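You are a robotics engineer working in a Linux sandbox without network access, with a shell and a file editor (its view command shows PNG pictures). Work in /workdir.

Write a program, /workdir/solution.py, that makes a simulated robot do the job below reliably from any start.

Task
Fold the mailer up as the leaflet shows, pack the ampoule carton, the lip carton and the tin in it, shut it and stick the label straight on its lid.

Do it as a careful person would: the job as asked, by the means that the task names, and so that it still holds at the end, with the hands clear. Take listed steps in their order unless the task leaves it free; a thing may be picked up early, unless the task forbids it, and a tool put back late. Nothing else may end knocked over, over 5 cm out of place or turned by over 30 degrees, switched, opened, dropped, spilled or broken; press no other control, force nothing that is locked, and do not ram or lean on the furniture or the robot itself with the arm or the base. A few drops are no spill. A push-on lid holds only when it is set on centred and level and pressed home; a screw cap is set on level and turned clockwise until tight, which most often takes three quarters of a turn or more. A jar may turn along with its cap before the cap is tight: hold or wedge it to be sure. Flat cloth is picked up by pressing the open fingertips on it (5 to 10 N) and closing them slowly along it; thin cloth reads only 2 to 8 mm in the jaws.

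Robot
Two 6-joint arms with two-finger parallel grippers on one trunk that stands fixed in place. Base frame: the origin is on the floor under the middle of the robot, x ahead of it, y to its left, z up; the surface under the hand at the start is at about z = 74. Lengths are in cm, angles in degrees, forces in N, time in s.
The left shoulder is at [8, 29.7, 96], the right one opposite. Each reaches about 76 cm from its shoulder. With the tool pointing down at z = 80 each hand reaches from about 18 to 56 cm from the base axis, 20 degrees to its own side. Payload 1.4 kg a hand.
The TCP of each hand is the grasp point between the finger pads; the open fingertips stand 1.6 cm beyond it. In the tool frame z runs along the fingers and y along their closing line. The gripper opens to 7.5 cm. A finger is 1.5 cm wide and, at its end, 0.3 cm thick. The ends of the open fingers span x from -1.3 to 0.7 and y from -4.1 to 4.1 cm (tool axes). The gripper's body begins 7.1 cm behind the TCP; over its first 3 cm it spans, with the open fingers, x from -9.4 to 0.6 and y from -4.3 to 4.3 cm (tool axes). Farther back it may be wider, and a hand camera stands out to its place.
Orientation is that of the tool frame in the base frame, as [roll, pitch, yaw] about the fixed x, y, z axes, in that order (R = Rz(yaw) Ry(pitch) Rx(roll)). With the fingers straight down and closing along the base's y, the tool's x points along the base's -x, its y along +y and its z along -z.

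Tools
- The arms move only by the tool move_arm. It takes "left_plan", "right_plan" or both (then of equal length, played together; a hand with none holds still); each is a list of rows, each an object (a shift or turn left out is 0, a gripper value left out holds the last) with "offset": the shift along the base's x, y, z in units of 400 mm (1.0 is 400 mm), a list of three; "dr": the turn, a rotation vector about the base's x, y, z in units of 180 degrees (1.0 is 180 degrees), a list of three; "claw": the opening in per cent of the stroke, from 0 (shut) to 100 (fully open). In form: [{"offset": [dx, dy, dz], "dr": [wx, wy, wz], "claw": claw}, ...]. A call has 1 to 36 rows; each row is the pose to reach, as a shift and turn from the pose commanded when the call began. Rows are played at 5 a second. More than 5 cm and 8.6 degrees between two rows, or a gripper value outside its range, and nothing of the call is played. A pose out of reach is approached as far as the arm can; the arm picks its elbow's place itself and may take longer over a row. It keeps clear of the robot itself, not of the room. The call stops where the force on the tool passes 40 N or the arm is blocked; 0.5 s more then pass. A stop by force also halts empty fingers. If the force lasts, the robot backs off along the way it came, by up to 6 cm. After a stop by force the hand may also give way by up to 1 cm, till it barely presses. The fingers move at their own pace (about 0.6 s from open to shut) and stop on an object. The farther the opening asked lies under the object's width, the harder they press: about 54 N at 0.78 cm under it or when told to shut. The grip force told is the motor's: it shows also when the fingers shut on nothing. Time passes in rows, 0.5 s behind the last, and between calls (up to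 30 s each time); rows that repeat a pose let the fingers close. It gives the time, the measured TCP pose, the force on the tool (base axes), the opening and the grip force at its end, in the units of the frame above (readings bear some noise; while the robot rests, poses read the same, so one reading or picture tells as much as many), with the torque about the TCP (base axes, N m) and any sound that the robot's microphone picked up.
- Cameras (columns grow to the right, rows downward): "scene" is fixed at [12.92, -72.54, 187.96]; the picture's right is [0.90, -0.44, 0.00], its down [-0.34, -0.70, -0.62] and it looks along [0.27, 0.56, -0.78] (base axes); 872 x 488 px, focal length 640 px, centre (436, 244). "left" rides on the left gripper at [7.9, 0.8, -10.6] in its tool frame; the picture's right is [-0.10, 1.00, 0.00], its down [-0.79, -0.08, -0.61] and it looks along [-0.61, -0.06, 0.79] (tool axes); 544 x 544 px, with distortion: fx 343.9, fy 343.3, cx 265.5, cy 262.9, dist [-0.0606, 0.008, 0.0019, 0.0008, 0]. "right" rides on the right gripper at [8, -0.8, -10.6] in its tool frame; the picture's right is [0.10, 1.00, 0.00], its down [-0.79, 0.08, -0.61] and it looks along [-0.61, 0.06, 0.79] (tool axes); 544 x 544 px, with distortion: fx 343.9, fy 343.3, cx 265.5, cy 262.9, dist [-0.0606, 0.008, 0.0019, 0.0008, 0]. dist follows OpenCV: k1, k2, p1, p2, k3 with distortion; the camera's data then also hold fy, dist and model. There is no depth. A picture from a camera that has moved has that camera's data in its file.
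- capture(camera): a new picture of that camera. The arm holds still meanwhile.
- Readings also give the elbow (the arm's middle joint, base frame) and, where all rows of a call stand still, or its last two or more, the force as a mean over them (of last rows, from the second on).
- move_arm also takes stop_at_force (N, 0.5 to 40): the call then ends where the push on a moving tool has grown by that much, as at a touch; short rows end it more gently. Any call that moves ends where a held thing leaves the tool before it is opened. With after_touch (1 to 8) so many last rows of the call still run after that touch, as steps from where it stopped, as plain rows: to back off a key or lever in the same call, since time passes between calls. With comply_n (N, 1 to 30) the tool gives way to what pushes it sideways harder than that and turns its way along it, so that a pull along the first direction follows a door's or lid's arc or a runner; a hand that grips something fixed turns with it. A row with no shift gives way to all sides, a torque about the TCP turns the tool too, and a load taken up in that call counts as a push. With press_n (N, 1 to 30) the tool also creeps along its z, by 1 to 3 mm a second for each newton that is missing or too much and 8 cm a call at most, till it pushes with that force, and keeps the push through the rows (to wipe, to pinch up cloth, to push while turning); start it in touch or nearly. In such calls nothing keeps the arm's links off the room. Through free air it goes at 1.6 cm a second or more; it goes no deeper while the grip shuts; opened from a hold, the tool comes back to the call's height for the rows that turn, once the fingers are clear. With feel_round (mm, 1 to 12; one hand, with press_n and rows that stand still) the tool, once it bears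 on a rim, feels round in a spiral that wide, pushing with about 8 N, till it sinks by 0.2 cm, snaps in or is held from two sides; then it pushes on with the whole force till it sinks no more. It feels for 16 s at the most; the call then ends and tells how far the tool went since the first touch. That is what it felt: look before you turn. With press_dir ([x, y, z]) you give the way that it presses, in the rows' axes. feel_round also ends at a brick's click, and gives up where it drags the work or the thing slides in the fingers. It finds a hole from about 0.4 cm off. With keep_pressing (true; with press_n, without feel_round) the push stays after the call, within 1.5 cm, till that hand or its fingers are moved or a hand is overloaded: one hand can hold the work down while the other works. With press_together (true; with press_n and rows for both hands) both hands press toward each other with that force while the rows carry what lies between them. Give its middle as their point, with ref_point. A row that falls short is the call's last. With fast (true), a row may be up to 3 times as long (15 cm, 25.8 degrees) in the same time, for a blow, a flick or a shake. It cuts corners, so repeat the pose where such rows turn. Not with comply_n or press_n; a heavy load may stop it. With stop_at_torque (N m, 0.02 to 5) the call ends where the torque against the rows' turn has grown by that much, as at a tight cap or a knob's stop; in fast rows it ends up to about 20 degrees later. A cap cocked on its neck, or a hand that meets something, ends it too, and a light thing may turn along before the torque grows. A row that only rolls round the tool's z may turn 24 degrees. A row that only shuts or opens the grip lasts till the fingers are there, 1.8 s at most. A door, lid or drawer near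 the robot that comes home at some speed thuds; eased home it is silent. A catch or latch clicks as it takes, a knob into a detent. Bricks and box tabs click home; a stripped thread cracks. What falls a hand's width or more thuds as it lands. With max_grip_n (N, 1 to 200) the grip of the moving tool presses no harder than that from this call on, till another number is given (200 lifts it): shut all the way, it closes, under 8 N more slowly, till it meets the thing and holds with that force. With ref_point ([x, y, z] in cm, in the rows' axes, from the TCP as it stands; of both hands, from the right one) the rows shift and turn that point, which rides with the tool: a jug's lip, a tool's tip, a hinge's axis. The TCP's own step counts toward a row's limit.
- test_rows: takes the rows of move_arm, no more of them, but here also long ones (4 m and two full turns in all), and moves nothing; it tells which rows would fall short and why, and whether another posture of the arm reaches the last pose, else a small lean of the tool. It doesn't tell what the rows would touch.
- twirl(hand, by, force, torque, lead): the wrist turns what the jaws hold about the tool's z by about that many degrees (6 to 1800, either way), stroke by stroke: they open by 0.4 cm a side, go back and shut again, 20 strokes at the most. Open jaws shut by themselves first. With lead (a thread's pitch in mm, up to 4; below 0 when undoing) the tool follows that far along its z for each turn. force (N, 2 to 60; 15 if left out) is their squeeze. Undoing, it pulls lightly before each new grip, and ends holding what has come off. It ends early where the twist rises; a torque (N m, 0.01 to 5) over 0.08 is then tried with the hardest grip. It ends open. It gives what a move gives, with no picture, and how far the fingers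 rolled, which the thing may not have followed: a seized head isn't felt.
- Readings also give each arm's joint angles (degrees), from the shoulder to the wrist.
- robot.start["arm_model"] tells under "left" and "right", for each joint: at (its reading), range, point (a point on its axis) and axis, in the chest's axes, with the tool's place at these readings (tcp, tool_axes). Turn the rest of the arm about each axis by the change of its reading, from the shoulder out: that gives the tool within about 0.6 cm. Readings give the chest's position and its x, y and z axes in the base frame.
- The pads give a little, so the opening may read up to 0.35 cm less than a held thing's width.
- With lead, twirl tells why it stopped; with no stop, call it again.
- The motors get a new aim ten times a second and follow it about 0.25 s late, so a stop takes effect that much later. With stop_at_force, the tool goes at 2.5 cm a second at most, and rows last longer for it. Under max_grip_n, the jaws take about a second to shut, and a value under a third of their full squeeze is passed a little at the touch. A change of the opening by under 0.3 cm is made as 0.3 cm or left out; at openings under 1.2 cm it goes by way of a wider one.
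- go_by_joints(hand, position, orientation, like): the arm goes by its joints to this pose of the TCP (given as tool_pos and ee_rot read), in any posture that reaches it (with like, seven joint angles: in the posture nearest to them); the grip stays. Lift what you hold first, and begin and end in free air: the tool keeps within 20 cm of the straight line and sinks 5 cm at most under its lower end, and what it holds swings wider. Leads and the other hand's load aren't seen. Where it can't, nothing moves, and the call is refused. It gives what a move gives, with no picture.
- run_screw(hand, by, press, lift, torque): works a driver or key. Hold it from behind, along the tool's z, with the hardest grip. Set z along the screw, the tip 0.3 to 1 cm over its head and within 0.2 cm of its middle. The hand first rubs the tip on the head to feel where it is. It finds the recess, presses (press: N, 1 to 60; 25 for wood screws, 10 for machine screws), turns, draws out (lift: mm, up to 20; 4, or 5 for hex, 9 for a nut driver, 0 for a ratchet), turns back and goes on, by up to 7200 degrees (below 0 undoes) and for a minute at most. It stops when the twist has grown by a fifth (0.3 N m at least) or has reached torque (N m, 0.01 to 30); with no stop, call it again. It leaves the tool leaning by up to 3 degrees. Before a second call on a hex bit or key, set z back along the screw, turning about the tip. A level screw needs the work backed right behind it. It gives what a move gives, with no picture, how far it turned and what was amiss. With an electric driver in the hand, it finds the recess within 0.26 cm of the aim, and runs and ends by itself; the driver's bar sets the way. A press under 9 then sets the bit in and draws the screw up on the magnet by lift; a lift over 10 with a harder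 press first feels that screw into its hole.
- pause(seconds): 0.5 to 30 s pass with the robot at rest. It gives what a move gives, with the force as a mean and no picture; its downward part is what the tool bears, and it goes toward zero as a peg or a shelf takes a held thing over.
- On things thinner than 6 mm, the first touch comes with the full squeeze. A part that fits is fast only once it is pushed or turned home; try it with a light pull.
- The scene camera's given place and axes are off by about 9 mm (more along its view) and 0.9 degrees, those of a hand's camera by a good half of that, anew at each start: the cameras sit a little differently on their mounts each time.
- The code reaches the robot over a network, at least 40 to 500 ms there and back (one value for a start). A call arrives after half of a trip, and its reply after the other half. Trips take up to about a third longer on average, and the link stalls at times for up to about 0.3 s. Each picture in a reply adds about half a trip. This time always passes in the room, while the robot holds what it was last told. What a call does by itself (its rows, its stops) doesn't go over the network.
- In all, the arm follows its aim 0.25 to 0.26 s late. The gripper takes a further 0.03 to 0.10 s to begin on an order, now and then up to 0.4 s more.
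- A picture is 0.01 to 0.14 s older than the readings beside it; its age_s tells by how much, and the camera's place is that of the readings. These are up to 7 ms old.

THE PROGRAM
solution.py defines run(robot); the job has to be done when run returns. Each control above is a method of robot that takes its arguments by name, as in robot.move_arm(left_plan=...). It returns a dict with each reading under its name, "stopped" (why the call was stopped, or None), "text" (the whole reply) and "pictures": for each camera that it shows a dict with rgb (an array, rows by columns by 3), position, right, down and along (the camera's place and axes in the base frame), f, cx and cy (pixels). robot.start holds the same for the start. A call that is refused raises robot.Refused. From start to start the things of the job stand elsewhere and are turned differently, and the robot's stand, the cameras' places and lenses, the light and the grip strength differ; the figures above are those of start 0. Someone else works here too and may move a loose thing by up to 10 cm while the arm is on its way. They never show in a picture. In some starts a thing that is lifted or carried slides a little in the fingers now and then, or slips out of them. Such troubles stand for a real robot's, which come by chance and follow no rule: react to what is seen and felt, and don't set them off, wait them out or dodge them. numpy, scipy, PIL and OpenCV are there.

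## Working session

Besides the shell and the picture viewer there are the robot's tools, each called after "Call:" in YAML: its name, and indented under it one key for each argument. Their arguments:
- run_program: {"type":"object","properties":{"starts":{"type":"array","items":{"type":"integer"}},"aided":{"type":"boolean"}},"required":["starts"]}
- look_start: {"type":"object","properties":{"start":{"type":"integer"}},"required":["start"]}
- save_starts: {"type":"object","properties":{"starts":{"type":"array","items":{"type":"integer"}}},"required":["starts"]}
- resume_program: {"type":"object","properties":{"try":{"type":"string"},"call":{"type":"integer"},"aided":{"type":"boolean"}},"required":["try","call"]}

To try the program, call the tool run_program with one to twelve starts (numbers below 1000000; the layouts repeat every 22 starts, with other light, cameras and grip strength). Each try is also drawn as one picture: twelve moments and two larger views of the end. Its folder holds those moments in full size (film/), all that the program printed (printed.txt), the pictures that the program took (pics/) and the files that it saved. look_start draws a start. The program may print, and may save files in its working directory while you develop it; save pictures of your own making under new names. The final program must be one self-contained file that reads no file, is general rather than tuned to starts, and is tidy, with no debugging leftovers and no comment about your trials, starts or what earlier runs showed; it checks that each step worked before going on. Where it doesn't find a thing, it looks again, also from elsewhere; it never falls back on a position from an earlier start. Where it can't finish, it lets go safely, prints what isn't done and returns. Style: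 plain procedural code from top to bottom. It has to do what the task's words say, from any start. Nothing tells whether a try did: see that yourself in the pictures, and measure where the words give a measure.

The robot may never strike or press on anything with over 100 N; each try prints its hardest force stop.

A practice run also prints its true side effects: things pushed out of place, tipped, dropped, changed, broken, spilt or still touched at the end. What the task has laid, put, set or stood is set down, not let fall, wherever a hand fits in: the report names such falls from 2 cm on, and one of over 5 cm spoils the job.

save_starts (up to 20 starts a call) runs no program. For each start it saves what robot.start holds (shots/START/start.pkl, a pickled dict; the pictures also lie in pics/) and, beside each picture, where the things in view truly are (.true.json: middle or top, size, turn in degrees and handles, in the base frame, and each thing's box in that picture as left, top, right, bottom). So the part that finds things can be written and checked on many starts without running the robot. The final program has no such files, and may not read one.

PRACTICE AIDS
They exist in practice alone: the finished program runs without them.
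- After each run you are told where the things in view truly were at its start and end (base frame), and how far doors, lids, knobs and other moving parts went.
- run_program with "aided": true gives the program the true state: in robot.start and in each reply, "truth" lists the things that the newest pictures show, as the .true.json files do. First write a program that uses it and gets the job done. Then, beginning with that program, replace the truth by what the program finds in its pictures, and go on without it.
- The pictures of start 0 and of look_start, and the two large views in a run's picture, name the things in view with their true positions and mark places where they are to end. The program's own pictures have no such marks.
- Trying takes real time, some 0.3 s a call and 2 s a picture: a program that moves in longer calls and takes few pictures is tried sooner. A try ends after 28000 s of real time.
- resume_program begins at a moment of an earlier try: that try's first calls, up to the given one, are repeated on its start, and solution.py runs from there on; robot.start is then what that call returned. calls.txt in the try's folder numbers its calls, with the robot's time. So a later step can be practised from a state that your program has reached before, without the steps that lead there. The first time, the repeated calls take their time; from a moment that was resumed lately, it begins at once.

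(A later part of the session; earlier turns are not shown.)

```bash
cd /workdir; for k in 1 4; do echo "#### $k"; awk '/^== .*fold_front_wall/{c++} c==1' runs/078_start$k/log.txt | cut -c1-210 | head -52; done
```

```text
#### 1
== 020_fold_front_wall t=34.3
  drag [ 40.3   -3.94 -98.72] -> [ 38.5  -7.  -90. ] room [1.5 2.5 2.7 2.7 3.5]
#23 cap l 40.7,-3.7,-99 t0 
   fit l ok sh 0.69 st 0.01 n726 cam 0.0 0.1 M 40.4 -3.8 -99 (d -0.3 -0.1 0.5)
#24 cap r 40.7,-3.7,-99 t0 
   fit r ok sh 0.68 st 0.01 n594 cam 0.0 0.0 M 40.5 -4.0 -99 (d -0.2 -0.3 0.1)
#25 drag l tip 16.9 -7.5 1.6 err 0.1 -0.2 -0.0 F -0 -1 2 g0.0 | 40.7,-3.7,-99 t0 
#25 drag r tip 16.9 7.2 1.6 err 0.1 -0.1 0.1 F -0 0 3 g0.0 | 40.7,-3.7,-99 t0 
#26 drag l tip 16.9 -7.5 0.1 err 0.1 -0.1 -0.0 F -1 -2 7 g0.0 | 40.7,-3.7,-99 t0 
#26 drag r tip 16.9 7.2 -0.0 err 0.1 -0.1 -0.1 F 1 -4 6 g0.0 | 40.7,-3.7,-99 t0 
#27 drag l tip 10.9 -11.9 1.5 err -0.0 0.4 0.4 F -2 3 -1 g0.0 | 38.2,-7.0,-89 t0 
#27 drag r tip 19.4 8.6 1.0 err 0.2 -0.0 -0.1 F -1 1 -4 g0.0 | 38.2,-7.0,-89 t0 
#28 drag l tip 16.9 -7.3 10.3 err 0.1 0.0 0.3 F 1 -2 -4 g0.0 | 38.2,-7.0,-89 t0 
#28 drag r tip 16.8 7.3 10.2 err 0.0 -0.1 0.1 F -0 4 -3 g0.0 | 38.2,-7.0,-89 t0 
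#29 cap l 38.2,-7.0,-89 t0 
#30 cap r 38.2,-7.0,-89 t0 
   fit l ok sh 0.66 st 0.01 n792 cam 0.0 0.1 M 37.7 -7.2 -89 (d -0.5 -0.2 -0.3)
   fit r ok sh 0.69 st 0.01 n600 cam 0.1 0.1 M 37.9 -7.2 -89 (d -0.3 -0.2 -0.2)
#33 cap l 38.2,-7.0,-89 t0 
   fit l ok sh 0.74 st 0.01 n941 cam 0.2 0.2 M 37.8 -7.3 -89 (d -0.4 -0.3 -0.5)
#34 hold_down l tip 8.7 4.8 2.5 err 0.3 0.1 0.1 F -2 3 1 g0.0 | 38.2,-7.0,-89 t0 
#35 hold_down l tip 8.8 4.0 0.1 err 0.4 -0.7 -0.5 F -2 2 22 g0.0 | 38.2,-7.0,-89 t0 
#36 cap r 38.2,-7.0,-89 t0 
   fit r ok sh 0.73 st 0.01 n418 cam 0.0 0.1 M 37.8 -7.1 -89 (d -0.4 -0.1 -0.1)
#37 pry_front_wall r tip -5.4 -11.0 1.5 err -0.1 -0.1 -0.1 F 5 -2 1 g6.0 | 38.2,-7.0,-89 t0 
#38 pry_front_wall r tip -5.6 -11.1 0.6 err -0.3 -0.2 0.2 F -1 2 11 g5.98 | 38.2,-7.0,-89 t0 
#39 pry_front_wall r tip -5.4 -9.3 0.8 err -0.1 0.3 0.2 F 4 -11 6 g6.06 | 38.2,-7.0,-89 t0 
#40 pry_front_wall r tip -5.8 -9.0 1.5 err 0.3 0.3 0.1 F -3 -4 1 g6.06 | 38.4,-7.2,-88 t0 fw:5
#41 pry_front_wall r tip -4.9 -8.9 5.1 err 1.2 -2.9 -1.6 F 5 -15 -0 g3.3 | 39.2,-7.4,-84 t9 bw:9 fw:17 low:2
#42 pry_front_wall r tip -5.4 -11.0 9.8 err -0.1 -0.0 0.2 F -2 0 -4 g5.96 | 39.0,-7.4,-85 t0 
#43 cap r 39.0,-7.4,-85 t0 
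   fit r ok sh 0.72 st 0.01 n480 cam 0.0 0.1 M 38.7 -7.6 -85 (d -0.3 -0.2 0.0) fw:3/2
#44 pry_front_wall r tip -4.6 -11.2 1.3 err 0.2 -0.1 -0.1 F 4 -3 2 g5.96 | 39.0,-7.4,-85 t0 
#45 pry_front_wall r tip -4.7 -11.3 0.4 err 0.1 -0.2 0.2 F -2 2 11 g5.94 | 39.0,-7.4,-85 t0 
#46 pry_front_wall r tip -4.6 -9.7 0.5 err 0.2 0.1 0.1 F 2 -12 6 g6.02 | 39.0,-7.4,-85 t0 
#47 pry_front_wall r tip -5.7 -9.1 1.5 err 0.4 0.4 0.1 F -1 -5 1 g6.02 | 39.1,-7.4,-84 t0 fw:7
#48 pry_front_wall r tip -4.8 -8.5 5.5 err 1.2 -2.2 -1.2 F 5 -12 -1 g3.22 | 39.8,-7.6,-81 t6 bw:6 fw:33 low:2
#49 pry_front_wall r tip -4.7 -11.0 9.5 err 0.0 0.1 0.1 F -0 -1 -2 g6.02 | 39.7,-7.6,-81 t0 fw:20
#50 cap r 39.7,-7.6,-81 t0 fw:20
   fit r ok sh 0.78 st 0.01 n391 cam 0.0 0.0 M 39.4 -7.9 -81 (d -0.3 -0.3 0.0) fw:22/20
#51 fold_front_wall r tip -3.6 -14.0 2.5 err -0.0 -0.3 -0.1 F -0 0 3 g0.0 | 39.7,-7.6,-81 t0 fw:20
   TEXT stopped in row 18 (right hand): the force on the tool passed its limit at 43 N (the readings are from after the stop); the commanded pose is now the measured one [] [2.7, 0.2, 0.6] [1.0, 1.4, 2.0]
   TEXT stopped in row 4 (right hand): the force on the tool passed its limit at 56 N (the readings are from after the stop); the commanded pose is now the measured one [] [1.9, 0.2, 2.4] [-2.3, -0.8, 4.0]
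   TEXT stopped in row 4 (right hand): the force on the tool passed its limit at 56 N (the readings are from after the stop); the commanded pose is now the measured one [] [-0.6, 0.9, 1.5] [-1.9, 0.1, 3.1]
#54 fold_front_wall r tip -0.7 -11.4 0.3 err 2.9 -10.6 -1.1 F -0 -2 3 g0.02 | 42.4,-7.5,-70 t0 fw:15
PRINT Trying again, as a hand was stopped on its way.
#55 back_off l tip 8.3 5.1 0.8 err 0.3 0.0 -0.2 F 0 -0 0 g0.0 | 43.3,-7.4,-70 t0 fw:16
#55 back_off r tip -0.7 -10.7 0.4 err 0.0 0.7 0.1 F 0 -1 5 g1.84 | 43.3,-7.4,-70 t0 fw:16
#56 back_off l tip 8.7 4.6 9.1 err 0.7 -0.4 -0.9 F -0 -1 -2 g0.0 | 43.3,-7.4,-70 t0 fw:16
#57 back_off r tip 2.2 -11.2 10.7 err -0.1 1.4 -0.0 F -1 -1 -2 g1.82 | 43.3,-7.4,-70 t0 fw:16
#59 true_up l tip 41.8 -0.4 25.5 err 0.4 -0.5 -0.5 F 0 -3 -3 g7.5 | 43.3,-7.4,-70 t0 fw:16
#61 true_up r tip 24.1 -9.8 25.9 err 0.3 0.5 -0.1 F 1 4 2 g7.5 | 43.3,-7.4,-70 t0 fw:16
#### 4
== 012_fold_front_wall t=16.7
  drag [ 37.88   5.52 -64.76] -> [ 38.5   0.  -90. ] room [3.7  4.5  5.29 5.29 4.7 ]
#15 cap l 38.0,5.7,-65 t0 
   fit l ok sh 0.69 st 0.01 n773 cam 0.1 0.2 M 38.1 5.7 -65 (d 0.1 0.0 0.4)
#16 cap r 38.0,5.7,-65 t0 
   fit r ok sh 0.73 st 0.01 n746 cam 0.0 0.1 M 38.2 5.5 -65 (d 0.2 -0.2 -0.1)
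#17 drag l tip 16.9 7.3 1.4 err 0.1 -0.1 -0.2 F 1 -2 2 g0.0 | 38.0,5.7,-65 t0 
#17 drag r tip 16.9 -7.5 1.4 err 0.1 -0.2 -0.2 F -1 -1 2 g0.0 | 38.0,5.7,-65 t0 
#18 drag l tip 17.0 7.2 -0.0 err 0.2 -0.2 -0.1 F 0 -1 8 g0.0 | 38.0,5.7,-65 t0 
#18 drag r tip 17.0 -7.6 -0.1 err 0.2 -0.2 -0.1 F -1 1 8 g0.0 | 38.0,5.7,-65 t0 
#19 drag l tip 6.3 11.9 0.9 err 0.5 -0.1 -0.1 F 0 -1 -2 g0.0 | 38.1,0.5,-86 t0 
#19 drag r tip 17.3 -16.2 1.2 err 0.1 0.4 0.2 F 0 -1 -1 g0.0 | 38.1,0.5,-86 t0 
#20 drag l tip 17.2 7.4 10.0 err 0.4 0.0 -0.0 F 0 -4 -3 g0.0 | 38.1,0.5,-86 t0 
#20 drag r tip 17.0 -7.2 10.2 err 0.2 0.1 0.2 F 1 -1 -3 g0.0 | 38.1,0.5,-86 t0 
#21 cap l 38.1,0.5,-86 t0 
#22 cap r 38.1,0.5,-86 t0 
   fit r ok sh 0.71 st 0.00 n705 cam 0.0 0.1 M 38.2 0.2 -86 (d 0.1 -0.3 -0.0)
   fit l ok sh 0.67 st 0.01 n607 cam 0.2 0.2 M 38.2 0.4 -86 (d 0.1 -0.1 0.2)
#25 cap l 38.1,0.5,-86 t0 
   fit l ok sh 0.65 st 0.02 n665 cam 0.1 0.2 M 37.9 -0.0 -86 (d -0.2 -0.5 -0.1)
#26 hold_down l tip -0.1 4.6 2.4 err -0.1 -0.1 -0.1 F 2 -1 3 g0.0 | 38.1,0.5,-86 t0 
#27 hold_down l tip 0.3 4.2 0.1 err 0.3 -0.5 -0.5 F 0 0 23 g0.0 | 38.1,0.5,-86 t0 
#28 cap r 38.1,0.5,-86 t0 
   fit r ok sh 0.71 st 0.00 n433 cam 0.1 0.1 M 38.0 0.8 -86 (d -0.1 0.3 0.3)
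#29 pry_front_wall r tip 3.2 -11.1 1.6 err 0.1 -0.1 -0.0 F 6 -1 2 g5.98 | 38.1,0.5,-86 t0 
#30 pry_front_wall r tip 2.8 -11.1 0.6 err -0.3 -0.1 0.1 F -2 2 11 g5.98 | 38.1,0.5,-86 t0 
#31 pry_front_wall r tip 3.0 -9.2 0.7 err -0.1 0.5 0.2 F 2 -9 6 g6.05 | 38.1,0.5,-86 t0 
#32 pry_front_wall r tip 2.1 -9.0 1.5 err -0.2 0.2 0.2 F -3 -4 0 g6.05 | 38.1,0.5,-86 t0 fw:5
#33 pry_front_wall r tip 2.3 -8.5 5.8 err -0.0 -2.6 -0.8 F 3 -13 1 g3.27 | 38.3,0.5,-85 t6 bw:6 fw:33 low:2
#34 pry_front_wall r tip 3.1 -10.9 9.8 err -0.1 0.0 0.2 F -1 -0 -3 g6.0 | 38.3,0.5,-85 t0 fw:23
#35 cap r 38.3,0.5,-85 t0 fw:23
   fit r ok sh 0.76 st 0.00 n401 cam 0.0 0.0 M 38.4 0.7 -86 (d 0.1 0.2 -0.6) fw:23/23
#36 fold_front_wall r tip 7.1 -14.0 2.5 err 0.2 -0.2 -0.1 F -0 1 3 g0.0 | 38.3,0.5,-85 t0 fw:23
   TEXT stopped in row 12 (left hand): the force on the tool passed its limit at 40 N (the readings are from after the stop); the commanded pose is now the measured one [] [7.4, -1.8, 2.5] [2.9, 2.9, -1.3]
   TEXT stopped in row 5 (left hand): the force on the tool passed its limit at 40 N (the readings are from after the stop); the commanded pose is now the measured one [] [2.3, -0.8, 0.4] [0.6, 1.5, -0.2]
   TEXT stopped in row 4 (left hand): the force on the tool passed its limit at 40 N (the readings are from after the stop); the commanded pose is now the measured one [] [1.0, -0.9, 1.1] [1.4, 1.5, -1.8]
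#39 fold_front_wall r tip 9.2 -8.7 2.1 err 2.3 -7.9 0.7 F -1 2 -2 g0.0 | 40.9,0.4,-73 t0 fw:19
PRINT Trying again, as a hand was stopped on its way.
#40 back_off l tip -0.3 5.3 0.8 err 0.0 0.0 -0.0 F -1 1 2 g0.0 | 40.9,0.4,-73 t0 fw:19
#40 back_off r tip 9.1 -8.5 2.1 err -0.1 0.2 0.1 F -1 2 -1 g0.0 | 40.9,0.4,-73 t0 fw:19
#41 back_off r tip 10.6 -9.8 12.0 err -0.3 0.6 0.5 F -1 -0 -2 g0.0 | 40.8,0.4,-73 t0 fw:19
#42 back_off l tip 0.1 4.9 9.2 err 0.4 -0.4 -0.6 F 1 -1 -3 g0.0 | 40.8,0.4,-73 t0 fw:19
#44 true_up l tip 32.8 -3.5 25.6 err 0.1 -0.6 -0.4 F -0 -1 -2 g7.47 | 40.8,0.4,-73 t0 fw:19
#46 true_up r tip 33.4 -7.7 26.2 err 0.2 0.3 0.2 F -0 3 2 g7.5 | 40.8,0.4,-73 t0 
#47 cap l 40.8,0.4,-73 t0 
#48 cap r 40.8,0.4,-73 t0 
#51 cap l 40.8,0.4,-73 t0 fw:19
#52 cap r 40.8,0.4,-73 t0 fw:19
#55 cap l 40.8,0.4,-73 t0 fw:19
#56 cap r 40.8,0.4,-73 t0 fw:19
   fit l ok sh 0.69 st 0.01 n864 cam 0.0 0.1 M 40.7 0.1 -74 (d -0.1 -0.3 -0.8) fw:17/19 lfe:-1/-0 rfe:0/-0
   fit l ok sh 0.78 st 0.01 n814 cam 0.0 0.2 M 40.6 0.1 -74 (d -0.2 -0.3 -0.6) fw:20/19 lfe:-3/-0 rfe:1/-0
```

```bash
cd /workdir; for k in 11 14 15 2 6 8 12; do echo "#### $k"; awk '/^== /{c++} c==1' runs/078_start$k/log.txt | grep -E 'pry_front|fold_front_wall|TEXT|choose|hold_down' | cut -c1-170 | head -24; done
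```

```text
#### 11
== 012_fold_front_wall t=16.7
#56 hold_down l tip 8.5 4.4 2.3 err 0.1 -0.3 -0.1 F 0 1 2 g0.0 | 37.7,-7.3,-90 t0 
#57 hold_down l tip 8.8 3.7 -0.2 err 0.4 -1.0 -0.7 F 0 3 23 g0.0 | 37.7,-7.3,-90 t0 
#59 pry_front_wall r tip -5.1 -11.0 1.5 err 0.2 -0.1 -0.2 F 5 -2 1 g5.98 | 37.7,-7.3,-90 t0 
#60 pry_front_wall r tip -5.1 -11.2 0.8 err 0.1 -0.3 0.4 F 3 0 12 g5.96 | 37.7,-7.3,-90 t0 
#61 pry_front_wall r tip -5.2 -9.3 0.9 err 0.1 0.3 0.1 F 1 -9 5 g6.05 | 37.7,-7.3,-90 t0 
#62 pry_front_wall r tip -6.0 -9.0 1.5 err 0.1 0.2 -0.1 F -3 -4 -1 g6.05 | 37.8,-7.4,-89 t0 fw:5
#63 pry_front_wall r tip -5.6 -5.4 7.0 err 0.4 0.6 0.2 F -0 -5 -2 g3.22 | 38.2,-7.6,-87 t1 fw:74
#64 pry_front_wall r tip -5.4 -11.0 9.9 err -0.2 0.0 0.3 F 1 -2 -2 g6.0 | 38.2,-7.6,-87 t0 fw:34
#66 fold_front_wall r tip -3.2 -14.2 2.4 err 0.4 -0.4 -0.2 F -0 -1 2 g0.0 | 38.2,-7.6,-87 t0 fw:34
#67 fold_front_wall r tip -3.4 -1.5 1.8 err 0.2 -0.7 0.5 F -0 -7 21 g0.0 | 38.2,-7.5,-87 t0 fw:161 lfe:-76 rfe:-76
#68 fold_front_wall r tip -3.6 -9.5 10.5 err 0.0 0.3 0.2 F -0 -0 -3 g0.0 | 38.2,-7.5,-87 t0 fw:84 lfe:-37 rfe:-37
#### 14
== 012_fold_front_wall t=18.0
  choose hold_down l {'place': (8.4, 4.7), 'lean': 48, 'forward': -20, 'turn': (0, 45)} cost 3.2 margin 33 q3 57 strain 20 room 1.3 (6.6s) 
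#36 hold_down l tip 8.6 4.5 2.3 err 0.2 -0.2 -0.2 F 2 -6 2 g0.0 | 37.8,-12.2,-90 t0 
#37 hold_down l tip 9.3 3.0 -0.5 err 0.9 -1.7 -1.1 F -1 6 21 g0.0 | 37.8,-12.2,-90 t0 
#39 pry_front_wall r tip -5.2 -11.1 1.6 err 0.1 -0.2 -0.1 F 5 -3 2 g6.01 | 37.8,-12.2,-90 t0 
#40 pry_front_wall r tip -5.6 -11.0 0.6 err -0.3 -0.1 0.1 F 0 -0 11 g5.98 | 37.8,-12.2,-90 t0 
#41 pry_front_wall r tip -5.5 -9.3 0.7 err -0.2 0.4 0.1 F 2 -11 7 g6.06 | 37.8,-12.2,-90 t0 
#42 pry_front_wall r tip -6.1 -9.0 1.4 err 0.1 0.3 0.1 F -2 -4 -0 g6.05 | 38.0,-12.3,-89 t0 fw:5
#43 pry_front_wall r tip -5.7 -5.4 6.7 err 0.3 0.6 0.2 F 3 -7 -1 g3.21 | 38.5,-12.5,-86 t0 fw:73
#44 pry_front_wall r tip -5.3 -11.0 9.8 err -0.1 0.0 0.1 F -1 -0 -3 g5.96 | 38.5,-12.5,-86 t0 fw:34
#46 fold_front_wall r tip -3.4 -14.0 2.2 err 0.2 -0.2 -0.4 F 2 -2 3 g0.0 | 38.5,-12.5,-86 t0 fw:34
   TEXT stopped in row 20 (right hand): the force on the tool passed its limit at 41 N (the readings are from after the stop); the commanded pose is now the measured one 
#48 fold_front_wall r tip -3.8 -0.9 1.4 err -0.2 -0.1 -0.0 F 2 -9 24 g0.0 | 39.5,-12.2,-86 t0 fw:161 lfe:-77 rfe:-77
#49 fold_front_wall r tip -2.9 -10.6 9.7 err 0.7 -0.8 -0.7 F 0 2 -3 g0.0 | 39.5,-12.2,-86 t0 fw:86 lfe:-37 rfe:-37
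#### 15
== 012_fold_front_wall t=17.4
#46 hold_down l tip 8.4 4.6 2.3 err 0.0 -0.1 -0.0 F 2 -4 2 g0.0 | 37.2,-5.2,-91 t0 
#47 hold_down l tip 8.6 3.8 0.0 err 0.2 -0.9 -0.4 F -1 3 22 g0.0 | 37.2,-5.2,-91 t0 
#49 pry_front_wall r tip -5.2 -11.0 1.6 err 0.1 -0.1 -0.1 F 8 -2 2 g6.01 | 37.2,-5.2,-91 t0 
#50 pry_front_wall r tip -5.2 -11.2 0.7 err 0.1 -0.2 0.2 F -4 2 11 g5.98 | 37.2,-5.2,-91 t0 
#51 pry_front_wall r tip -4.9 -9.2 0.8 err 0.4 0.4 0.2 F 3 -10 6 g6.05 | 37.2,-5.2,-91 t0 
#52 pry_front_wall r tip -5.7 -9.0 1.6 err 0.4 0.2 0.1 F -0 -6 2 g6.05 | 37.3,-5.2,-91 t0 fw:5
#53 pry_front_wall r tip -5.3 -6.5 6.3 err 0.8 -0.5 -0.3 F 0 -6 -4 g3.19 | 37.7,-5.4,-89 t0 fw:62
#54 pry_front_wall r tip -5.4 -11.1 9.7 err -0.2 -0.2 0.0 F 0 -0 -2 g5.96 | 37.7,-5.4,-89 t0 fw:31
#56 fold_front_wall r tip -3.5 -14.0 2.4 err 0.1 -0.2 -0.2 F -0 0 3 g0.0 | 37.7,-5.4,-89 t0 fw:31
#57 fold_front_wall r tip -3.6 -1.8 1.5 err 0.0 -1.0 0.2 F 1 -8 22 g0.0 | 37.7,-5.4,-88 t0 fw:160 lfe:-74 rfe:-74
#58 fold_front_wall r tip -3.5 -9.7 10.4 err 0.1 0.1 0.1 F 1 -0 -2 g0.0 | 37.7,-5.5,-88 t0 fw:84 lfe:-36 rfe:-36
#### 2
== 012_fold_front_wall t=17.9
#60 hold_down l tip 8.5 4.7 2.3 err 0.1 -0.0 -0.2 F 0 0 1 g0.0 | 36.6,-6.5,-93 t0 
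#61 hold_down l tip 8.8 4.0 0.2 err 0.4 -0.7 -0.4 F -0 1 24 g0.0 | 36.6,-6.5,-93 t0 
#63 pry_front_wall r tip -5.1 -11.1 1.5 err 0.1 -0.1 -0.1 F 8 -2 1 g6.01 | 36.6,-6.5,-93 t0 
#64 pry_front_wall r tip -5.6 -11.0 0.6 err -0.3 -0.1 0.2 F 1 0 11 g5.99 | 36.6,-6.5,-93 t0 
#65 pry_front_wall r tip -5.5 -9.3 0.7 err -0.2 0.4 0.1 F 2 -11 7 g6.07 | 36.6,-6.5,-93 t0 
#66 pry_front_wall r tip -6.1 -9.0 1.5 err 0.1 0.2 0.1 F -1 -4 3 g6.07 | 36.8,-6.7,-92 t0 fw:5
#67 pry_front_wall r tip -4.8 -8.8 5.1 err 1.2 -2.8 -1.5 F 3 -11 -2 g3.26 | 37.7,-7.1,-87 t8 bw:8 fw:21 low:2
   TEXT stopped in row 3 (left hand): the force on the tool passed its limit at 40 N (the readings are from after the stop); the commanded pose is now the measured one []
#69 pry_front_wall r tip -5.3 -10.9 9.6 err -0.1 0.1 -0.0 F -0 -1 -3 g6.01 | 37.7,-7.2,-87 t0 fw:5
#71 pry_front_wall r tip -4.6 -11.1 1.2 err 0.1 0.0 -0.2 F 5 -2 2 g6.01 | 37.7,-7.2,-87 t0 fw:5
#72 pry_front_wall r tip -4.6 -11.2 0.4 err 0.2 -0.1 0.2 F -0 2 11 g5.99 | 37.7,-7.2,-87 t0 fw:2
#73 pry_front_wall r tip -4.5 -9.7 0.5 err 0.3 0.1 0.1 F 4 -13 7 g6.08 | 37.7,-7.2,-87 t0 fw:4
#74 pry_front_wall r tip -5.8 -8.9 1.5 err 0.3 0.5 0.1 F -1 -5 0 g6.07 | 37.7,-7.3,-87 t0 fw:9
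#75 pry_front_wall r tip -5.5 -5.2 6.8 err 0.6 1.0 0.1 F 3 -8 -4 g3.19 | 38.1,-7.4,-85 t1 fw:75
#76 pry_front_wall r tip -4.7 -10.9 9.4 err -0.0 0.2 0.0 F -2 -0 -3 g5.99 | 38.1,-7.4,-85 t0 fw:35
#78 fold_front_wall r tip -3.4 -13.8 2.3 err 0.2 0.0 -0.3 F -1 0 3 g0.0 | 38.1,-7.4,-85 t0 fw:35
#79 fold_front_wall r tip -3.5 -1.3 1.6 err 0.1 -0.6 0.2 F 1 -9 25 g0.0 | 38.2,-7.4,-84 t0 fw:161 lfe:-77 rfe:-77
#80 fold_front_wall r tip -3.6 -9.6 10.3 err 0.0 0.2 -0.1 F 1 -0 -3 g0.0 | 38.2,-7.4,-84 t0 fw:85 lfe:-38 rfe:-38
#### 6
== 020_fold_front_wall t=33.6
#45 hold_down l tip 8.5 4.6 2.3 err 0.1 -0.1 -0.3 F 1 0 1 g0.0 | 37.1,-9.4,-92 t0 
#46 hold_down l tip 8.8 4.0 0.2 err 0.4 -0.7 -0.4 F 0 3 23 g0.0 | 37.1,-9.4,-92 t0 
#48 pry_front_wall r tip -5.2 -11.1 1.5 err 0.1 -0.2 -0.2 F 5 -1 0 g6.01 | 37.1,-9.4,-92 t0 
#49 pry_front_wall r tip -5.5 -11.2 -0.2 err -0.3 -0.2 -0.6 F 1 -1 6 g6.01 | 37.1,-9.4,-92 t0 fw:-6
#50 pry_front_wall r tip -5.6 -9.4 -0.1 err -0.4 0.3 0.1 F 2 -11 5 g6.04 | 37.1,-9.4,-92 t0 fw:-3
#51 pry_front_wall r tip -5.9 -9.0 0.6 err 0.3 0.4 -0.1 F -2 -4 -2 g6.04 | 37.5,-9.6,-90 t0 
#52 pry_front_wall r tip -4.7 -9.0 4.3 err 1.4 -2.9 -1.5 F 3 -11 -3 g3.19 | 38.4,-10.0,-86 t8 bw:8 fw:19 low:2
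#53 pry_front_wall r tip -5.3 -10.9 9.8 err -0.1 0.1 0.1 F -1 0 -3 g6.04 | 38.3,-10.0,-86 t0 fw:3
#55 pry_front_wall r tip -4.7 -11.4 1.2 err 0.1 -0.3 -0.1 F 5 -3 1 g6.04 | 38.3,-10.0,-86 t0 fw:3
#56 pry_front_wall r tip -4.8 -11.4 0.2 err -0.0 -0.3 -0.0 F 2 1 9 g6.04 | 38.3,-10.0,-86 t0 fw:-3
#57 pry_front_wall r tip -4.9 -9.7 0.2 err -0.1 0.1 0.0 F 1 -12 6 g6.08 | 38.3,-10.0,-86 t0 
#58 pry_front_wall r tip -5.9 -9.0 1.2 err 0.3 0.5 -0.0 F -2 -2 -2 g6.11 | 38.6,-10.1,-84 t0 fw:5
#59 pry_front_wall r tip -5.4 -5.9 6.5 err 0.6 0.4 0.1 F 4 -7 2 g3.22 | 39.0,-10.3,-82 t0 fw:70
#60 pry_front_wall r tip -4.8 -11.1 9.5 err -0.1 0.0 0.1 F 0 -1 -2 g5.98 | 39.0,-10.3,-83 t0 fw:32
#62 fold_front_wall r tip -3.5 -14.0 2.4 err 0.1 -0.2 -0.2 F 0 1 3 g0.0 | 39.0,-10.3,-83 t0 fw:32
#63 fold_front_wall r tip -3.5 -1.2 1.7 err 0.1 -0.4 0.3 F 2 -10 24 g0.0 | 39.1,-10.3,-82 t0 fw:161 lfe:-78 rfe:-78
#64 fold_front_wall r tip -3.7 -9.7 10.5 err -0.1 0.1 0.2 F 3 0 -3 g0.0 | 39.1,-10.3,-82 t0 fw:85 lfe:-38 rfe:-38
#### 8
== 012_fold_front_wall t=18.4
  choose fold_front_wall r {'u': 6.9, 'lean': 28, 'forward': 3} cost 4.3 margin 26 q3 130 strain 13 room 0.4 (0.2s) cloud 15.0 ball 38 row 13/25 at [31.  5.  2.] table 5.
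#36 hold_down l tip -0.2 4.4 2.6 err -0.2 -0.3 0.1 F 1 1 2 g0.0 | 36.6,2.9,-92 t0 
#37 hold_down l tip 0.2 3.9 0.2 err 0.2 -0.8 -0.4 F 1 1 24 g0.0 | 36.6,2.9,-92 t0 
#39 pry_front_wall r tip 3.3 -11.0 1.5 err 0.2 -0.0 -0.1 F 6 -2 1 g6.02 | 36.6,2.9,-92 t0 
#40 pry_front_wall r tip 3.4 -11.2 0.8 err 0.3 -0.2 0.3 F 1 1 11 g5.98 | 36.6,2.9,-92 t0 
#41 pry_front_wall r tip 3.3 -9.3 0.9 err 0.2 0.3 0.1 F 3 -10 5 g6.05 | 36.6,2.9,-92 t0 
#42 pry_front_wall r tip 2.4 -9.2 1.6 err 0.2 0.1 0.0 F -2 -5 2 g6.05 | 36.6,2.9,-92 t0 fw:5
#43 pry_front_wall r tip 2.5 -5.4 7.1 err 0.1 0.7 0.4 F 1 -5 -4 g3.14 | 36.8,2.8,-92 t0 fw:76
#44 pry_front_wall r tip 3.3 -11.0 9.8 err 0.1 -0.1 0.1 F -1 -1 -2 g6.02 | 36.8,2.8,-92 t0 fw:36
   TEXT  ["right hand out of reach, approached as far as the arm can: row 4 (row 4: the arm would meet the robot's body; short by 1.1 cm and 0.0 degrees)"] [2.5, 0.4, 24.
#47 fold_front_wall r tip 7.3 -14.0 2.6 err 0.4 -0.2 -0.0 F -0 -1 4 g0.0 | 36.8,2.8,-92 t0 fw:36
#48 fold_front_wall r tip 7.0 -1.7 1.7 err 0.1 -0.9 0.3 F 1 -10 22 g0.0 | 36.8,2.8,-92 t0 fw:161 lfe:-76 rfe:-76
#49 fold_front_wall r tip 7.1 -9.7 10.5 err 0.2 0.1 0.2 F 2 -1 -2 g0.0 | 36.8,2.8,-92 t0 fw:84 lfe:-37 rfe:-37
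#### 12
== 012_fold_front_wall t=19.0
#36 hold_down l tip 6.5 4.6 2.3 err 0.1 -0.1 -0.1 F 1 1 2 g0.0 | 40.8,-3.8,-87 t0 
#37 hold_down l tip 6.9 4.1 0.1 err 0.5 -0.6 -0.5 F 2 0 24 g0.0 | 40.8,-3.8,-87 t0 
#39 pry_front_wall r tip -3.2 -11.1 1.5 err 0.1 -0.2 -0.1 F 7 -4 2 g6.02 | 40.8,-3.8,-87 t0 
#40 pry_front_wall r tip -3.5 -11.2 0.0 err -0.2 -0.3 -0.4 F -4 2 7 g6.02 | 40.8,-3.8,-87 t0 
#41 pry_front_wall r tip -3.3 -9.4 -0.0 err -0.1 0.3 -0.0 F -1 -10 5 g6.11 | 40.8,-3.8,-87 t0 
#42 pry_front_wall r tip -4.0 -8.8 0.6 err 0.2 0.6 -0.2 F -3 -2 -2 g6.07 | 41.1,-3.9,-86 t0 fw:3
#43 pry_front_wall r tip -3.7 -5.6 6.2 err 0.3 0.5 0.1 F 2 -5 -2 g3.24 | 41.3,-4.0,-85 t0 fw:70
#44 pry_front_wall r tip -3.2 -11.1 9.7 err -0.0 -0.1 0.1 F 2 -3 -3 g6.02 | 41.3,-4.0,-85 t0 fw:32
#46 fold_front_wall r tip -3.5 -14.1 2.5 err 0.1 -0.3 -0.2 F 1 -1 4 g0.0 | 41.3,-4.0,-85 t0 fw:32
#47 fold_front_wall r tip -3.8 -1.7 1.5 err -0.2 -0.9 0.1 F 0 -6 20 g0.0 | 41.3,-4.0,-85 t0 fw:160 lfe:-73 rfe:-73
#48 fold_front_wall r tip -3.7 -10.0 10.6 err -0.1 -0.2 0.2 F 0 -0 -2 g0.0 | 41.3,-4.0,-85 t0 fw:83 lfe:-36 rfe:-36
```

```bash
cd /workdir; for k in 8 10; do echo "#### $k"; awk '/^== .*build_left_wall/{c++} c==1' runs/078_start$k/log.txt | grep -vE ' cap |true_up' | cut -c1-230 | head -48; done
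```

```text
#### 8
== 307_build_left_wall t=527.3
   fit r ok sh 0.52 st 0.01 n1335 cam 0.0 0.1 M 36.6 2.3 -92 (d -0.4 -0.1 -0.1)
   fit l ok sh 0.60 st 0.01 n1267 cam 0.0 0.0 M 36.5 2.4 -92 (d -0.5 -0.0 0.0)
   fit r ok sh 0.63 st 0.00 n893 cam 0.1 0.2 M 36.4 2.5 -92 (d -0.6 0.1 0.2)
   fit l ok sh 0.66 st 0.00 n776 cam 0.0 0.1 M 36.5 2.4 -92 (d -0.5 0.0 0.0)
   fit l ok sh 0.45 st 0.02 n769 cam 0.1 0.2 M 36.5 2.6 -92 (d -0.5 0.2 0.1)
   fit r ok sh 0.55 st 0.01 n659 cam 0.1 0.2 M 36.4 2.4 -92 (d -0.6 0.0 0.0)
   label True [ 40.87 -33.29 -71.14] [ 41.4 -33.3 -70. ]
   fit l ok sh 0.59 st 0.00 n578 cam 0.0 0.0 M 36.6 2.3 -92 (d -0.4 -0.1 0.0)
#325 hold_front_wall l tip 3.8 -6.4 4.2 err 0.3 -0.5 -0.3 F 0 0 2 g3.01 | 37.0,2.4,-92 t0 fw:85 lbe:96 lfe:92 rbe:95 rfe:92
#326 pinch l tip 3.7 -6.2 4.2 err 0.2 -0.3 -0.3 F -0 0 3 g0.26 | 36.7,2.3,-91 t0 fw:85 lbe:96 lfe:92 rbe:95 rfe:92
#327 hold_front_wall l tip 3.8 -6.4 4.1 err 0.3 -0.5 -0.4 F 4 -2 14 g0.26 | 36.7,2.3,-91 t0 fw:85 lbe:96 lfe:92 rbe:95 rfe:92
#328 slide_box l tip 2.3 -5.6 4.3 err 0.3 -0.3 -0.2 F 3 -2 1 g0.26 | 36.7,0.3,-99 t0 fw:86 lbe:96 lfe:92 rbe:95 rfe:92
#329 release l tip 3.6 -6.0 4.6 err 0.1 -0.1 0.1 F -4 4 -3 g0.26 | 36.8,0.1,-99 t1 fw:85 lbe:96 lfe:92 rbe:95 rfe:92
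#330 release l tip 3.6 -6.0 4.6 err 0.1 -0.1 0.1 F -1 2 -2 g3.04 | 36.8,0.1,-99 t0 fw:85 lbe:96 lfe:92 rbe:95 rfe:92
#331 release l tip 3.5 -6.3 11.7 err 0.0 -0.4 0.2 F 2 1 -3 g3.04 | 36.8,0.1,-99 t0 fw:85 lbe:96 lfe:92 rfe:92
   fit l ok sh 0.63 st 0.00 n512 cam 0.0 0.0 M 36.4 -0.1 -100 (d -0.4 -0.2 -0.9)
  room unfit_for_left_wall [ 36.44   2.41 -92.  ] -> [ 36.42  -0.07 -99.89] unfit 0.0 (1 s)
   fit r ok sh 0.43 st 0.01 n1614 cam 0.0 0.0 M 36.4 0.4 -99 (d -0.4 0.3 -0.2)
#337 hold_down r tip 2.8 -0.1 2.4 err -0.2 -0.1 0.1 F -0 0 2 g0.0 | 36.8,0.1,-99 t0 fw:85 lbe:96 lfe:92 rbe:95 rfe:92
#338 hold_down r tip 3.3 -0.2 0.3 err 0.3 -0.2 -0.1 F 0 -1 22 g0.0 | 36.8,0.1,-99 t0 fw:85 lbe:96 lfe:92 rbe:95 rfe:92
#339 pry_up l tip 26.3 -0.3 2.9 err 0.4 -0.3 -0.1 F -1 -0 1 g0.0 | 36.8,0.1,-99 t0 fw:85 lfe:92 rbe:95 rfe:92
   fit l ok sh 0.67 st 0.00 n579 cam 0.0 0.1 M 36.4 0.4 -99 (d -0.4 0.3 -0.5)
#341 pry l tip 26.2 -0.4 -0.1 err 0.3 -0.4 -0.0 F 1 2 9 g0.0 | 36.8,0.1,-99 t0 fw:85 lfe:92 rbe:95 rfe:92
#342 pry l tip 23.9 -0.3 -0.0 err -0.7 -0.3 0.1 F 6 1 0 g0.0 | 36.8,0.0,-99 t0 fw:85 lfe:92 rbe:95 rfe:92
#343 pry l tip 21.6 -0.3 5.4 err -0.1 -0.3 0.1 F 5 -1 -0 g0.0 | 36.8,0.0,-99 t0 fw:85 lfe:92 liw:24 lwT:26 rbe:95 rfe:92
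#344 pry l tip 26.2 -0.4 3.0 err 0.3 -0.4 0.0 F 1 -2 1 g0.0 | 36.8,0.0,-99 t0 fw:85 lfe:92 liw:6 lwT:7 rbe:95 rfe:92
   fit l ok sh 0.72 st 0.00 n597 cam 0.0 0.0 M 36.3 0.1 -100 (d -0.5 0.1 -0.9) liw:12/6
#346 lift_side_flap l tip 26.5 -0.2 8.4 err 0.3 -0.1 0.4 F 1 -1 -2 g0.0 | 36.8,0.0,-99 t0 fw:85 lfe:92 liw:6 lwT:7 rbe:95 rfe:92
   fit l ok sh 0.57 st 0.00 n1632 cam 0.0 0.1 M 36.6 -0.2 -100 (d -0.2 -0.2 -0.8)
#351 hold_down l tip 4.9 -1.6 2.5 err -0.1 -0.6 0.2 F -0 2 3 g0.0 | 36.8,0.0,-99 t0 fw:85 lbe:95 lfe:92 lwT:7 rbe:95 rfe:92
#352 hold_down l tip 5.1 -1.9 0.4 err 0.1 -0.9 -0.1 F 1 1 11 g0.0 | 36.8,0.0,-99 t0 fw:84 lbe:95 lfe:92 lwT:7 rbe:95 rfe:92
#353 raise_back_wall r tip 10.3 9.2 8.7 err 0.1 -0.1 0.2 F -0 -0 -0 g4.0 | 36.8,0.0,-99 t0 fw:84 lbe:95 lfe:92 lwT:7 rbe:95 rfe:92
   fit r ok sh 0.63 st 0.00 n585 cam 0.0 0.0 M 36.6 -0.1 -100 (d -0.2 -0.1 -0.7) bw:-2/-0
#355 raise_back_wall r tip 10.2 10.6 1.9 err -0.0 -0.0 0.2 F 3 -6 1 g4.0 | 36.8,0.0,-99 t0 fw:84 lbe:95 lfe:92 lwT:7 rbe:95
#356 pinch r tip 9.9 10.6 1.8 err -0.3 0.0 0.1 F 2 -5 1 g0.22 | 36.8,-0.1,-100 t0 fw:84 lbe:95 lfe:92 lwT:7 rbe:89
#357 raise_back_wall r tip 9.9 6.2 5.5 err -0.3 -0.1 0.2 F -0 1 4 g0.22 | 36.7,-0.1,-100 t0 bw:64 fw:84 lbe:95 lfe:92 rbe:89 rfe:92
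#358 raise_back_wall r tip 10.1 9.2 4.1 err -0.1 0.0 0.1 F 4 -6 1 g0.22 | 36.7,-0.1,-100 t0 bw:30 fw:84 lbe:95 lfe:92 lwT:7 rbe:89 rfe:92
#359 raise_back_wall r tip 10.1 9.2 4.1 err -0.1 0.0 0.0 F 3 -3 2 g4.03 | 36.7,-0.1,-100 t0 bw:25 fw:84 lbe:95 lfe:92 lwT:7 rbe:89 rfe:92
#360 raise_back_wall r tip 10.2 5.6 10.5 err 0.0 0.1 0.4 F -2 4 -0 g4.03 | 36.7,-0.1,-100 t0 bw:25 fw:84 lbe:95 lfe:92 lwT:7 rbe:89 rfe:92
#361 raise_back_wall r tip 10.3 7.3 10.5 err 0.1 -0.0 -0.0 F 2 -5 0 g4.03 | 36.7,-0.1,-100 t0 bw:25 fw:84 lbe:95 lfe:92 lwT:7 rbe:89 rfe:92
   fit r ok sh 0.42 st 0.02 n720 cam 0.0 0.1 M 36.6 -0.2 -100 (d -0.1 -0.1 0.1) bw:23/25
#363 raise_back_wall r tip 10.2 9.0 3.7 err 0.0 -0.1 0.1 F 5 -9 0 g4.03 | 36.7,-0.1,-100 t0 bw:25 fw:84 lbe:95 lfe:92 lwT:7 rbe:89
#364 pinch r tip 10.0 9.0 3.7 err -0.2 -0.0 0.2 F 1 -3 1 g0.22 | 36.7,-0.2,-100 t0 bw:25 fw:84 lbe:95 lfe:92 lwT:7 rbe:89
#365 raise_back_wall r tip 10.0 4.1 4.9 err -0.2 -0.1 0.2 F -1 -1 5 g0.22 | 36.8,-0.2,-100 t0 bw:88 fw:84 lbe:95 lfe:92 rbe:89 rfe:92
#367 build_left_wall r tip 10.0 3.9 4.7 err -0.2 -0.3 -0.0 F 1 1 11 g0.22 | 36.8,-0.2,-100 t0 fw:84 lbe:95 lfe:92 rbe:89 rfe:92
   fit l ok sh 0.58 st 0.00 n623 cam 0.0 0.0 M 36.7 -0.3 -100 (d -0.1 -0.1 -0.4)
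#370 roll_side l tip 23.1 3.2 0.8 err 0.8 -0.0 0.2 F 5 3 -2 g0.0 | 36.9,-0.3,-100 t0 bw:88 liw:11 lwT:12 rbe:89 rfe:92
#### 10
== 253_build_left_wall t=426.0
   fit l ok sh 0.60 st 0.00 n1237 cam 0.0 0.1 M 38.5 1.7 -109 (d -0.1 -0.2 -0.1)
   fit r ok sh 0.49 st 0.01 n1159 cam 0.0 0.1 M 38.4 1.8 -109 (d -0.2 -0.1 -0.2)
   fit r ok sh 0.59 st 0.01 n953 cam 0.0 0.0 M 38.4 1.8 -109 (d -0.2 -0.1 -0.0)
   fit l ok sh 0.54 st 0.00 n893 cam 0.0 0.1 M 38.5 1.8 -109 (d -0.1 -0.1 -0.2)
   fit l ok sh 0.50 st 0.05 n650 cam 0.0 0.1 M 38.4 1.9 -109 (d -0.2 0.0 -0.0)
   fit r ok sh 0.58 st 0.01 n635 cam 0.1 0.1 M 38.4 1.8 -109 (d -0.2 -0.1 -0.2)
   label True [  45.87  -26.16 -105.52] [  46.1  -26.1 -104. ]
  room unfit_for_left_wall [  38.36    1.8  -109.16] -> [  38.36    1.8  -109.16] unfit 0.0 (0 s)
   fit r ok sh 0.40 st 0.04 n1622 cam 0.0 0.1 M 38.6 2.1 -109 (d 0.0 0.2 0.2)
#269 hold_down r tip 2.9 -0.2 2.1 err -0.1 -0.2 -0.2 F 2 -0 2 g0.0 | 38.6,1.9,-109 t0 fw:85 lfe:93 rbe:96 rfe:93
#270 hold_down r tip 3.3 -0.0 0.2 err 0.3 -0.0 -0.2 F 3 -3 25 g0.0 | 38.6,1.9,-109 t0 fw:85 lfe:93 rbe:96 rfe:93
#271 pry_up l tip 25.9 -0.3 2.7 err 0.0 -0.3 -0.3 F -2 -2 2 g0.0 | 38.6,1.9,-109 t0 fw:85 lfe:93 rbe:96 rfe:93
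   fit l ok sh 0.69 st 0.01 n522 cam 0.0 0.1 M 38.6 2.1 -109 (d 0.0 0.2 0.1)
#273 pry l tip 25.9 -0.3 -0.1 err 0.0 -0.3 -0.0 F -1 -2 10 g0.0 | 38.6,1.9,-109 t0 fw:85 lfe:93 rbe:96 rfe:93
#274 pry l tip 23.9 -0.1 0.0 err -0.8 -0.1 0.1 F 6 1 3 g0.0 | 38.6,1.8,-109 t0 fw:85 lfe:93 rbe:96 rfe:93
#275 pry l tip 21.6 -0.1 5.3 err 0.0 -0.1 0.0 F 5 -1 1 g0.0 | 38.5,1.8,-109 t0 fw:85 lfe:93 liw:28 lwT:21 rbe:96 rfe:93
#276 pry l tip 26.1 -0.2 2.7 err 0.2 -0.2 -0.3 F 1 1 2 g0.0 | 38.6,1.8,-109 t0 fw:85 lfe:93 liw:9 lwT:5 rbe:96 rfe:93
   fit l ok sh 0.79 st 0.01 n529 cam 0.0 0.0 M 38.4 1.9 -109 (d -0.2 0.1 -0.3) liw:13/9
#278 lift_side_flap l tip 26.3 -0.2 7.8 err 0.0 -0.1 -0.2 F 0 2 -2 g0.0 | 38.6,1.8,-109 t0 fw:85 lfe:93 liw:9 lwT:5 rbe:96 rfe:93
  choose hold_down l {'place': (5, -1), 'lean': 30, 'forward': 20, 'turn': (0, 45)} cost 4.0 margin 51 q3 116 strain 7 room 0.5 (4.0s) cloud 0.5 ball 51 row 4/6 at [-10.  -2.   6.] table 4.1 beam 12.3 arm 3.1
   fit l ok sh 0.56 st 0.01 n1510 cam 0.0 0.0 M 38.6 1.5 -109 (d 0.0 -0.3 -0.3)
#283 hold_down l tip 4.9 -1.3 2.1 err -0.1 -0.3 -0.3 F 1 1 3 g0.0 | 38.6,1.8,-109 t0 fw:85 lbe:96 lfe:93 lwT:5 rbe:96 rfe:93
#284 hold_down l tip 4.9 -1.2 0.3 err -0.1 -0.2 -0.2 F 1 -1 12 g0.0 | 38.5,1.8,-109 t0 fw:85 lbe:96 lfe:81 lwT:5 rbe:96 rfe:93
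#285 raise_back_wall r tip 10.3 9.3 8.4 err 0.1 0.1 -0.2 F 2 -2 1 g4.0 | 38.5,1.8,-109 t0 fw:85 lbe:96 lfe:81 lwT:5 rbe:96 rfe:93
   fit r ok sh 0.61 st 0.01 n580 cam 0.1 0.1 M 38.8 1.7 -109 (d 0.3 -0.1 -0.2) bw:-2/0
#287 raise_back_wall r tip 10.3 10.6 1.5 err 0.1 -0.0 -0.2 F 7 -9 1 g4.0 | 38.5,1.8,-109 t0 fw:85 lbe:96 lfe:81 lwT:5 rbe:96
#288 pinch r tip 10.0 10.6 1.5 err -0.2 -0.0 -0.1 F -0 0 0 g0.24 | 38.5,1.8,-110 t0 fw:85 lbe:96 lfe:80 lwT:5 rbe:89
#289 raise_back_wall r tip 9.9 6.3 5.3 err -0.3 -0.0 -0.1 F 1 1 4 g0.24 | 38.4,1.7,-110 t0 bw:64 fw:84 lbe:96 lfe:80 rbe:89 rfe:93
#290 raise_back_wall r tip 10.1 9.1 3.9 err -0.1 -0.0 -0.2 F 4 -3 1 g0.24 | 38.4,1.7,-110 t0 bw:31 fw:84 lbe:96 lfe:80 lwT:5 rbe:89 rfe:93
#291 raise_back_wall r tip 10.2 9.1 3.8 err -0.0 -0.0 -0.2 F 4 -3 0 g4.0 | 38.4,1.7,-110 t0 bw:25 fw:84 lbe:96 lfe:80 lwT:5 rbe:89 rfe:93
#292 raise_back_wall r tip 10.3 5.3 9.6 err 0.1 -0.3 -0.4 F -1 -0 -2 g4.0 | 38.4,1.7,-110 t0 bw:25 fw:84 lbe:96 lfe:80 lwT:5 rbe:89 rfe:93
#293 raise_back_wall r tip 10.4 7.3 10.3 err 0.2 -0.0 -0.2 F 4 -4 0 g4.0 | 38.4,1.7,-110 t0 bw:25 fw:84 lbe:96 lfe:80 lwT:5 rbe:89 rfe:93
   fit r ok sh 0.38 st 0.02 n673 cam 0.1 0.2 M 38.7 1.7 -110 (d 0.3 -0.0 0.2) bw:23/25
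#295 raise_back_wall r tip 10.3 8.9 3.4 err 0.1 -0.1 -0.1 F 2 -5 1 g4.0 | 38.4,1.7,-110 t0 bw:25 fw:84 lbe:96 lfe:80 lwT:5 rbe:89
#296 pinch r tip 10.2 8.9 3.3 err -0.0 -0.1 -0.2 F 3 -5 1 g0.24 | 38.4,1.7,-111 t0 bw:25 fw:84 lbe:96 lfe:79 lwT:5 rbe:90
#297 raise_back_wall r tip 9.9 4.1 4.7 err -0.3 -0.0 0.0 F 0 0 3 g0.24 | 38.3,1.7,-111 t0 bw:87 fw:84 lbe:96 lfe:79 rbe:89 rfe:93
#299 build_left_wall r tip 10.0 4.0 4.5 err -0.2 -0.1 -0.1 F -1 0 12 g0.24 | 38.3,1.6,-111 t0 fw:84 lbe:96 lfe:79 rbe:89 rfe:93
   fit l ok sh 0.62 st 0.01 n573 cam 0.0 0.0 M 38.6 1.6 -111 (d 0.3 -0.0 0.2) lfe:91/79
   TEXT stopped in row 8 (left hand): the force on the tool passed its limit at 40 N (the readings are from after the stop); the commanded pose is now the measured one [] [-0.7, 0.1, 0.5] [0.8, 0.1, 0.1]
#303 roll_side l tip 23.5 3.4 0.3 err 1.2 0.2 -0.3 F 6 3 -2 g0.0 | 38.5,1.6,-112 t0 bw:88 liw:10 lwT:6 rbe:88 rfe:93
#304 roll_side l tip 9.7 4.7 3.1 err 0.0 1.5 1.1 F -1 2 3 g1.52 | 38.5,1.5,-112 t0 lbe:90 lfe:89 liw:102 low:89 lwT:70 rbe:88 rfe:93
#305 roll_side l tip 9.9 4.7 3.1 err -0.1 1.5 1.1 F -1 1 3 g0.84 | 38.5,1.5,-112 t0 lbe:90 lfe:90 liw:111 low:90 lwT:69 rbe:88 rfe:92
#306 roll_side l tip 9.5 4.5 3.0 err -0.2 1.3 1.0 F -0 -1 2 g1.4 | 38.4,1.5,-112 t0 lbe:90 lfe:90 liw:108 low:90 lwT:66 rbe:88 rfe:92
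#307 roll_side l tip 9.9 4.5 3.0 err -0.1 1.3 1.0 F 0 1 3 g0.84 | 38.4,1.5,-112 t0 lbe:90 lfe:90 liw:113 low:90 lwT:67 rbe:88 rfe:92
#308 roll_side l tip 9.9 3.7 1.8 err -0.1 0.5 0.4 F -1 -5 27 g0.84 | 38.4,1.5,-112 t0 lbe:90 lfe:90 liw:113 low:90 lwT:67 rbe:88 rfe:92
#309 roll_side l tip 9.9 3.8 1.9 err -0.1 0.6 0.5 F -2 -7 27 g0.84 | 38.4,1.5,-112 t0 lbe:90 lfe:90 liw:113 low:90 lwT:67 rbe:88 rfe:92
#310 roll_side l tip 9.8 3.3 1.3 err 0.0 0.1 -0.1 F 2 -4 26 g1.52 | 38.4,1.5,-112 t0 lbe:91 lfe:91 liw:109 low:90 lwT:69 rbe:88 rfe:92
```

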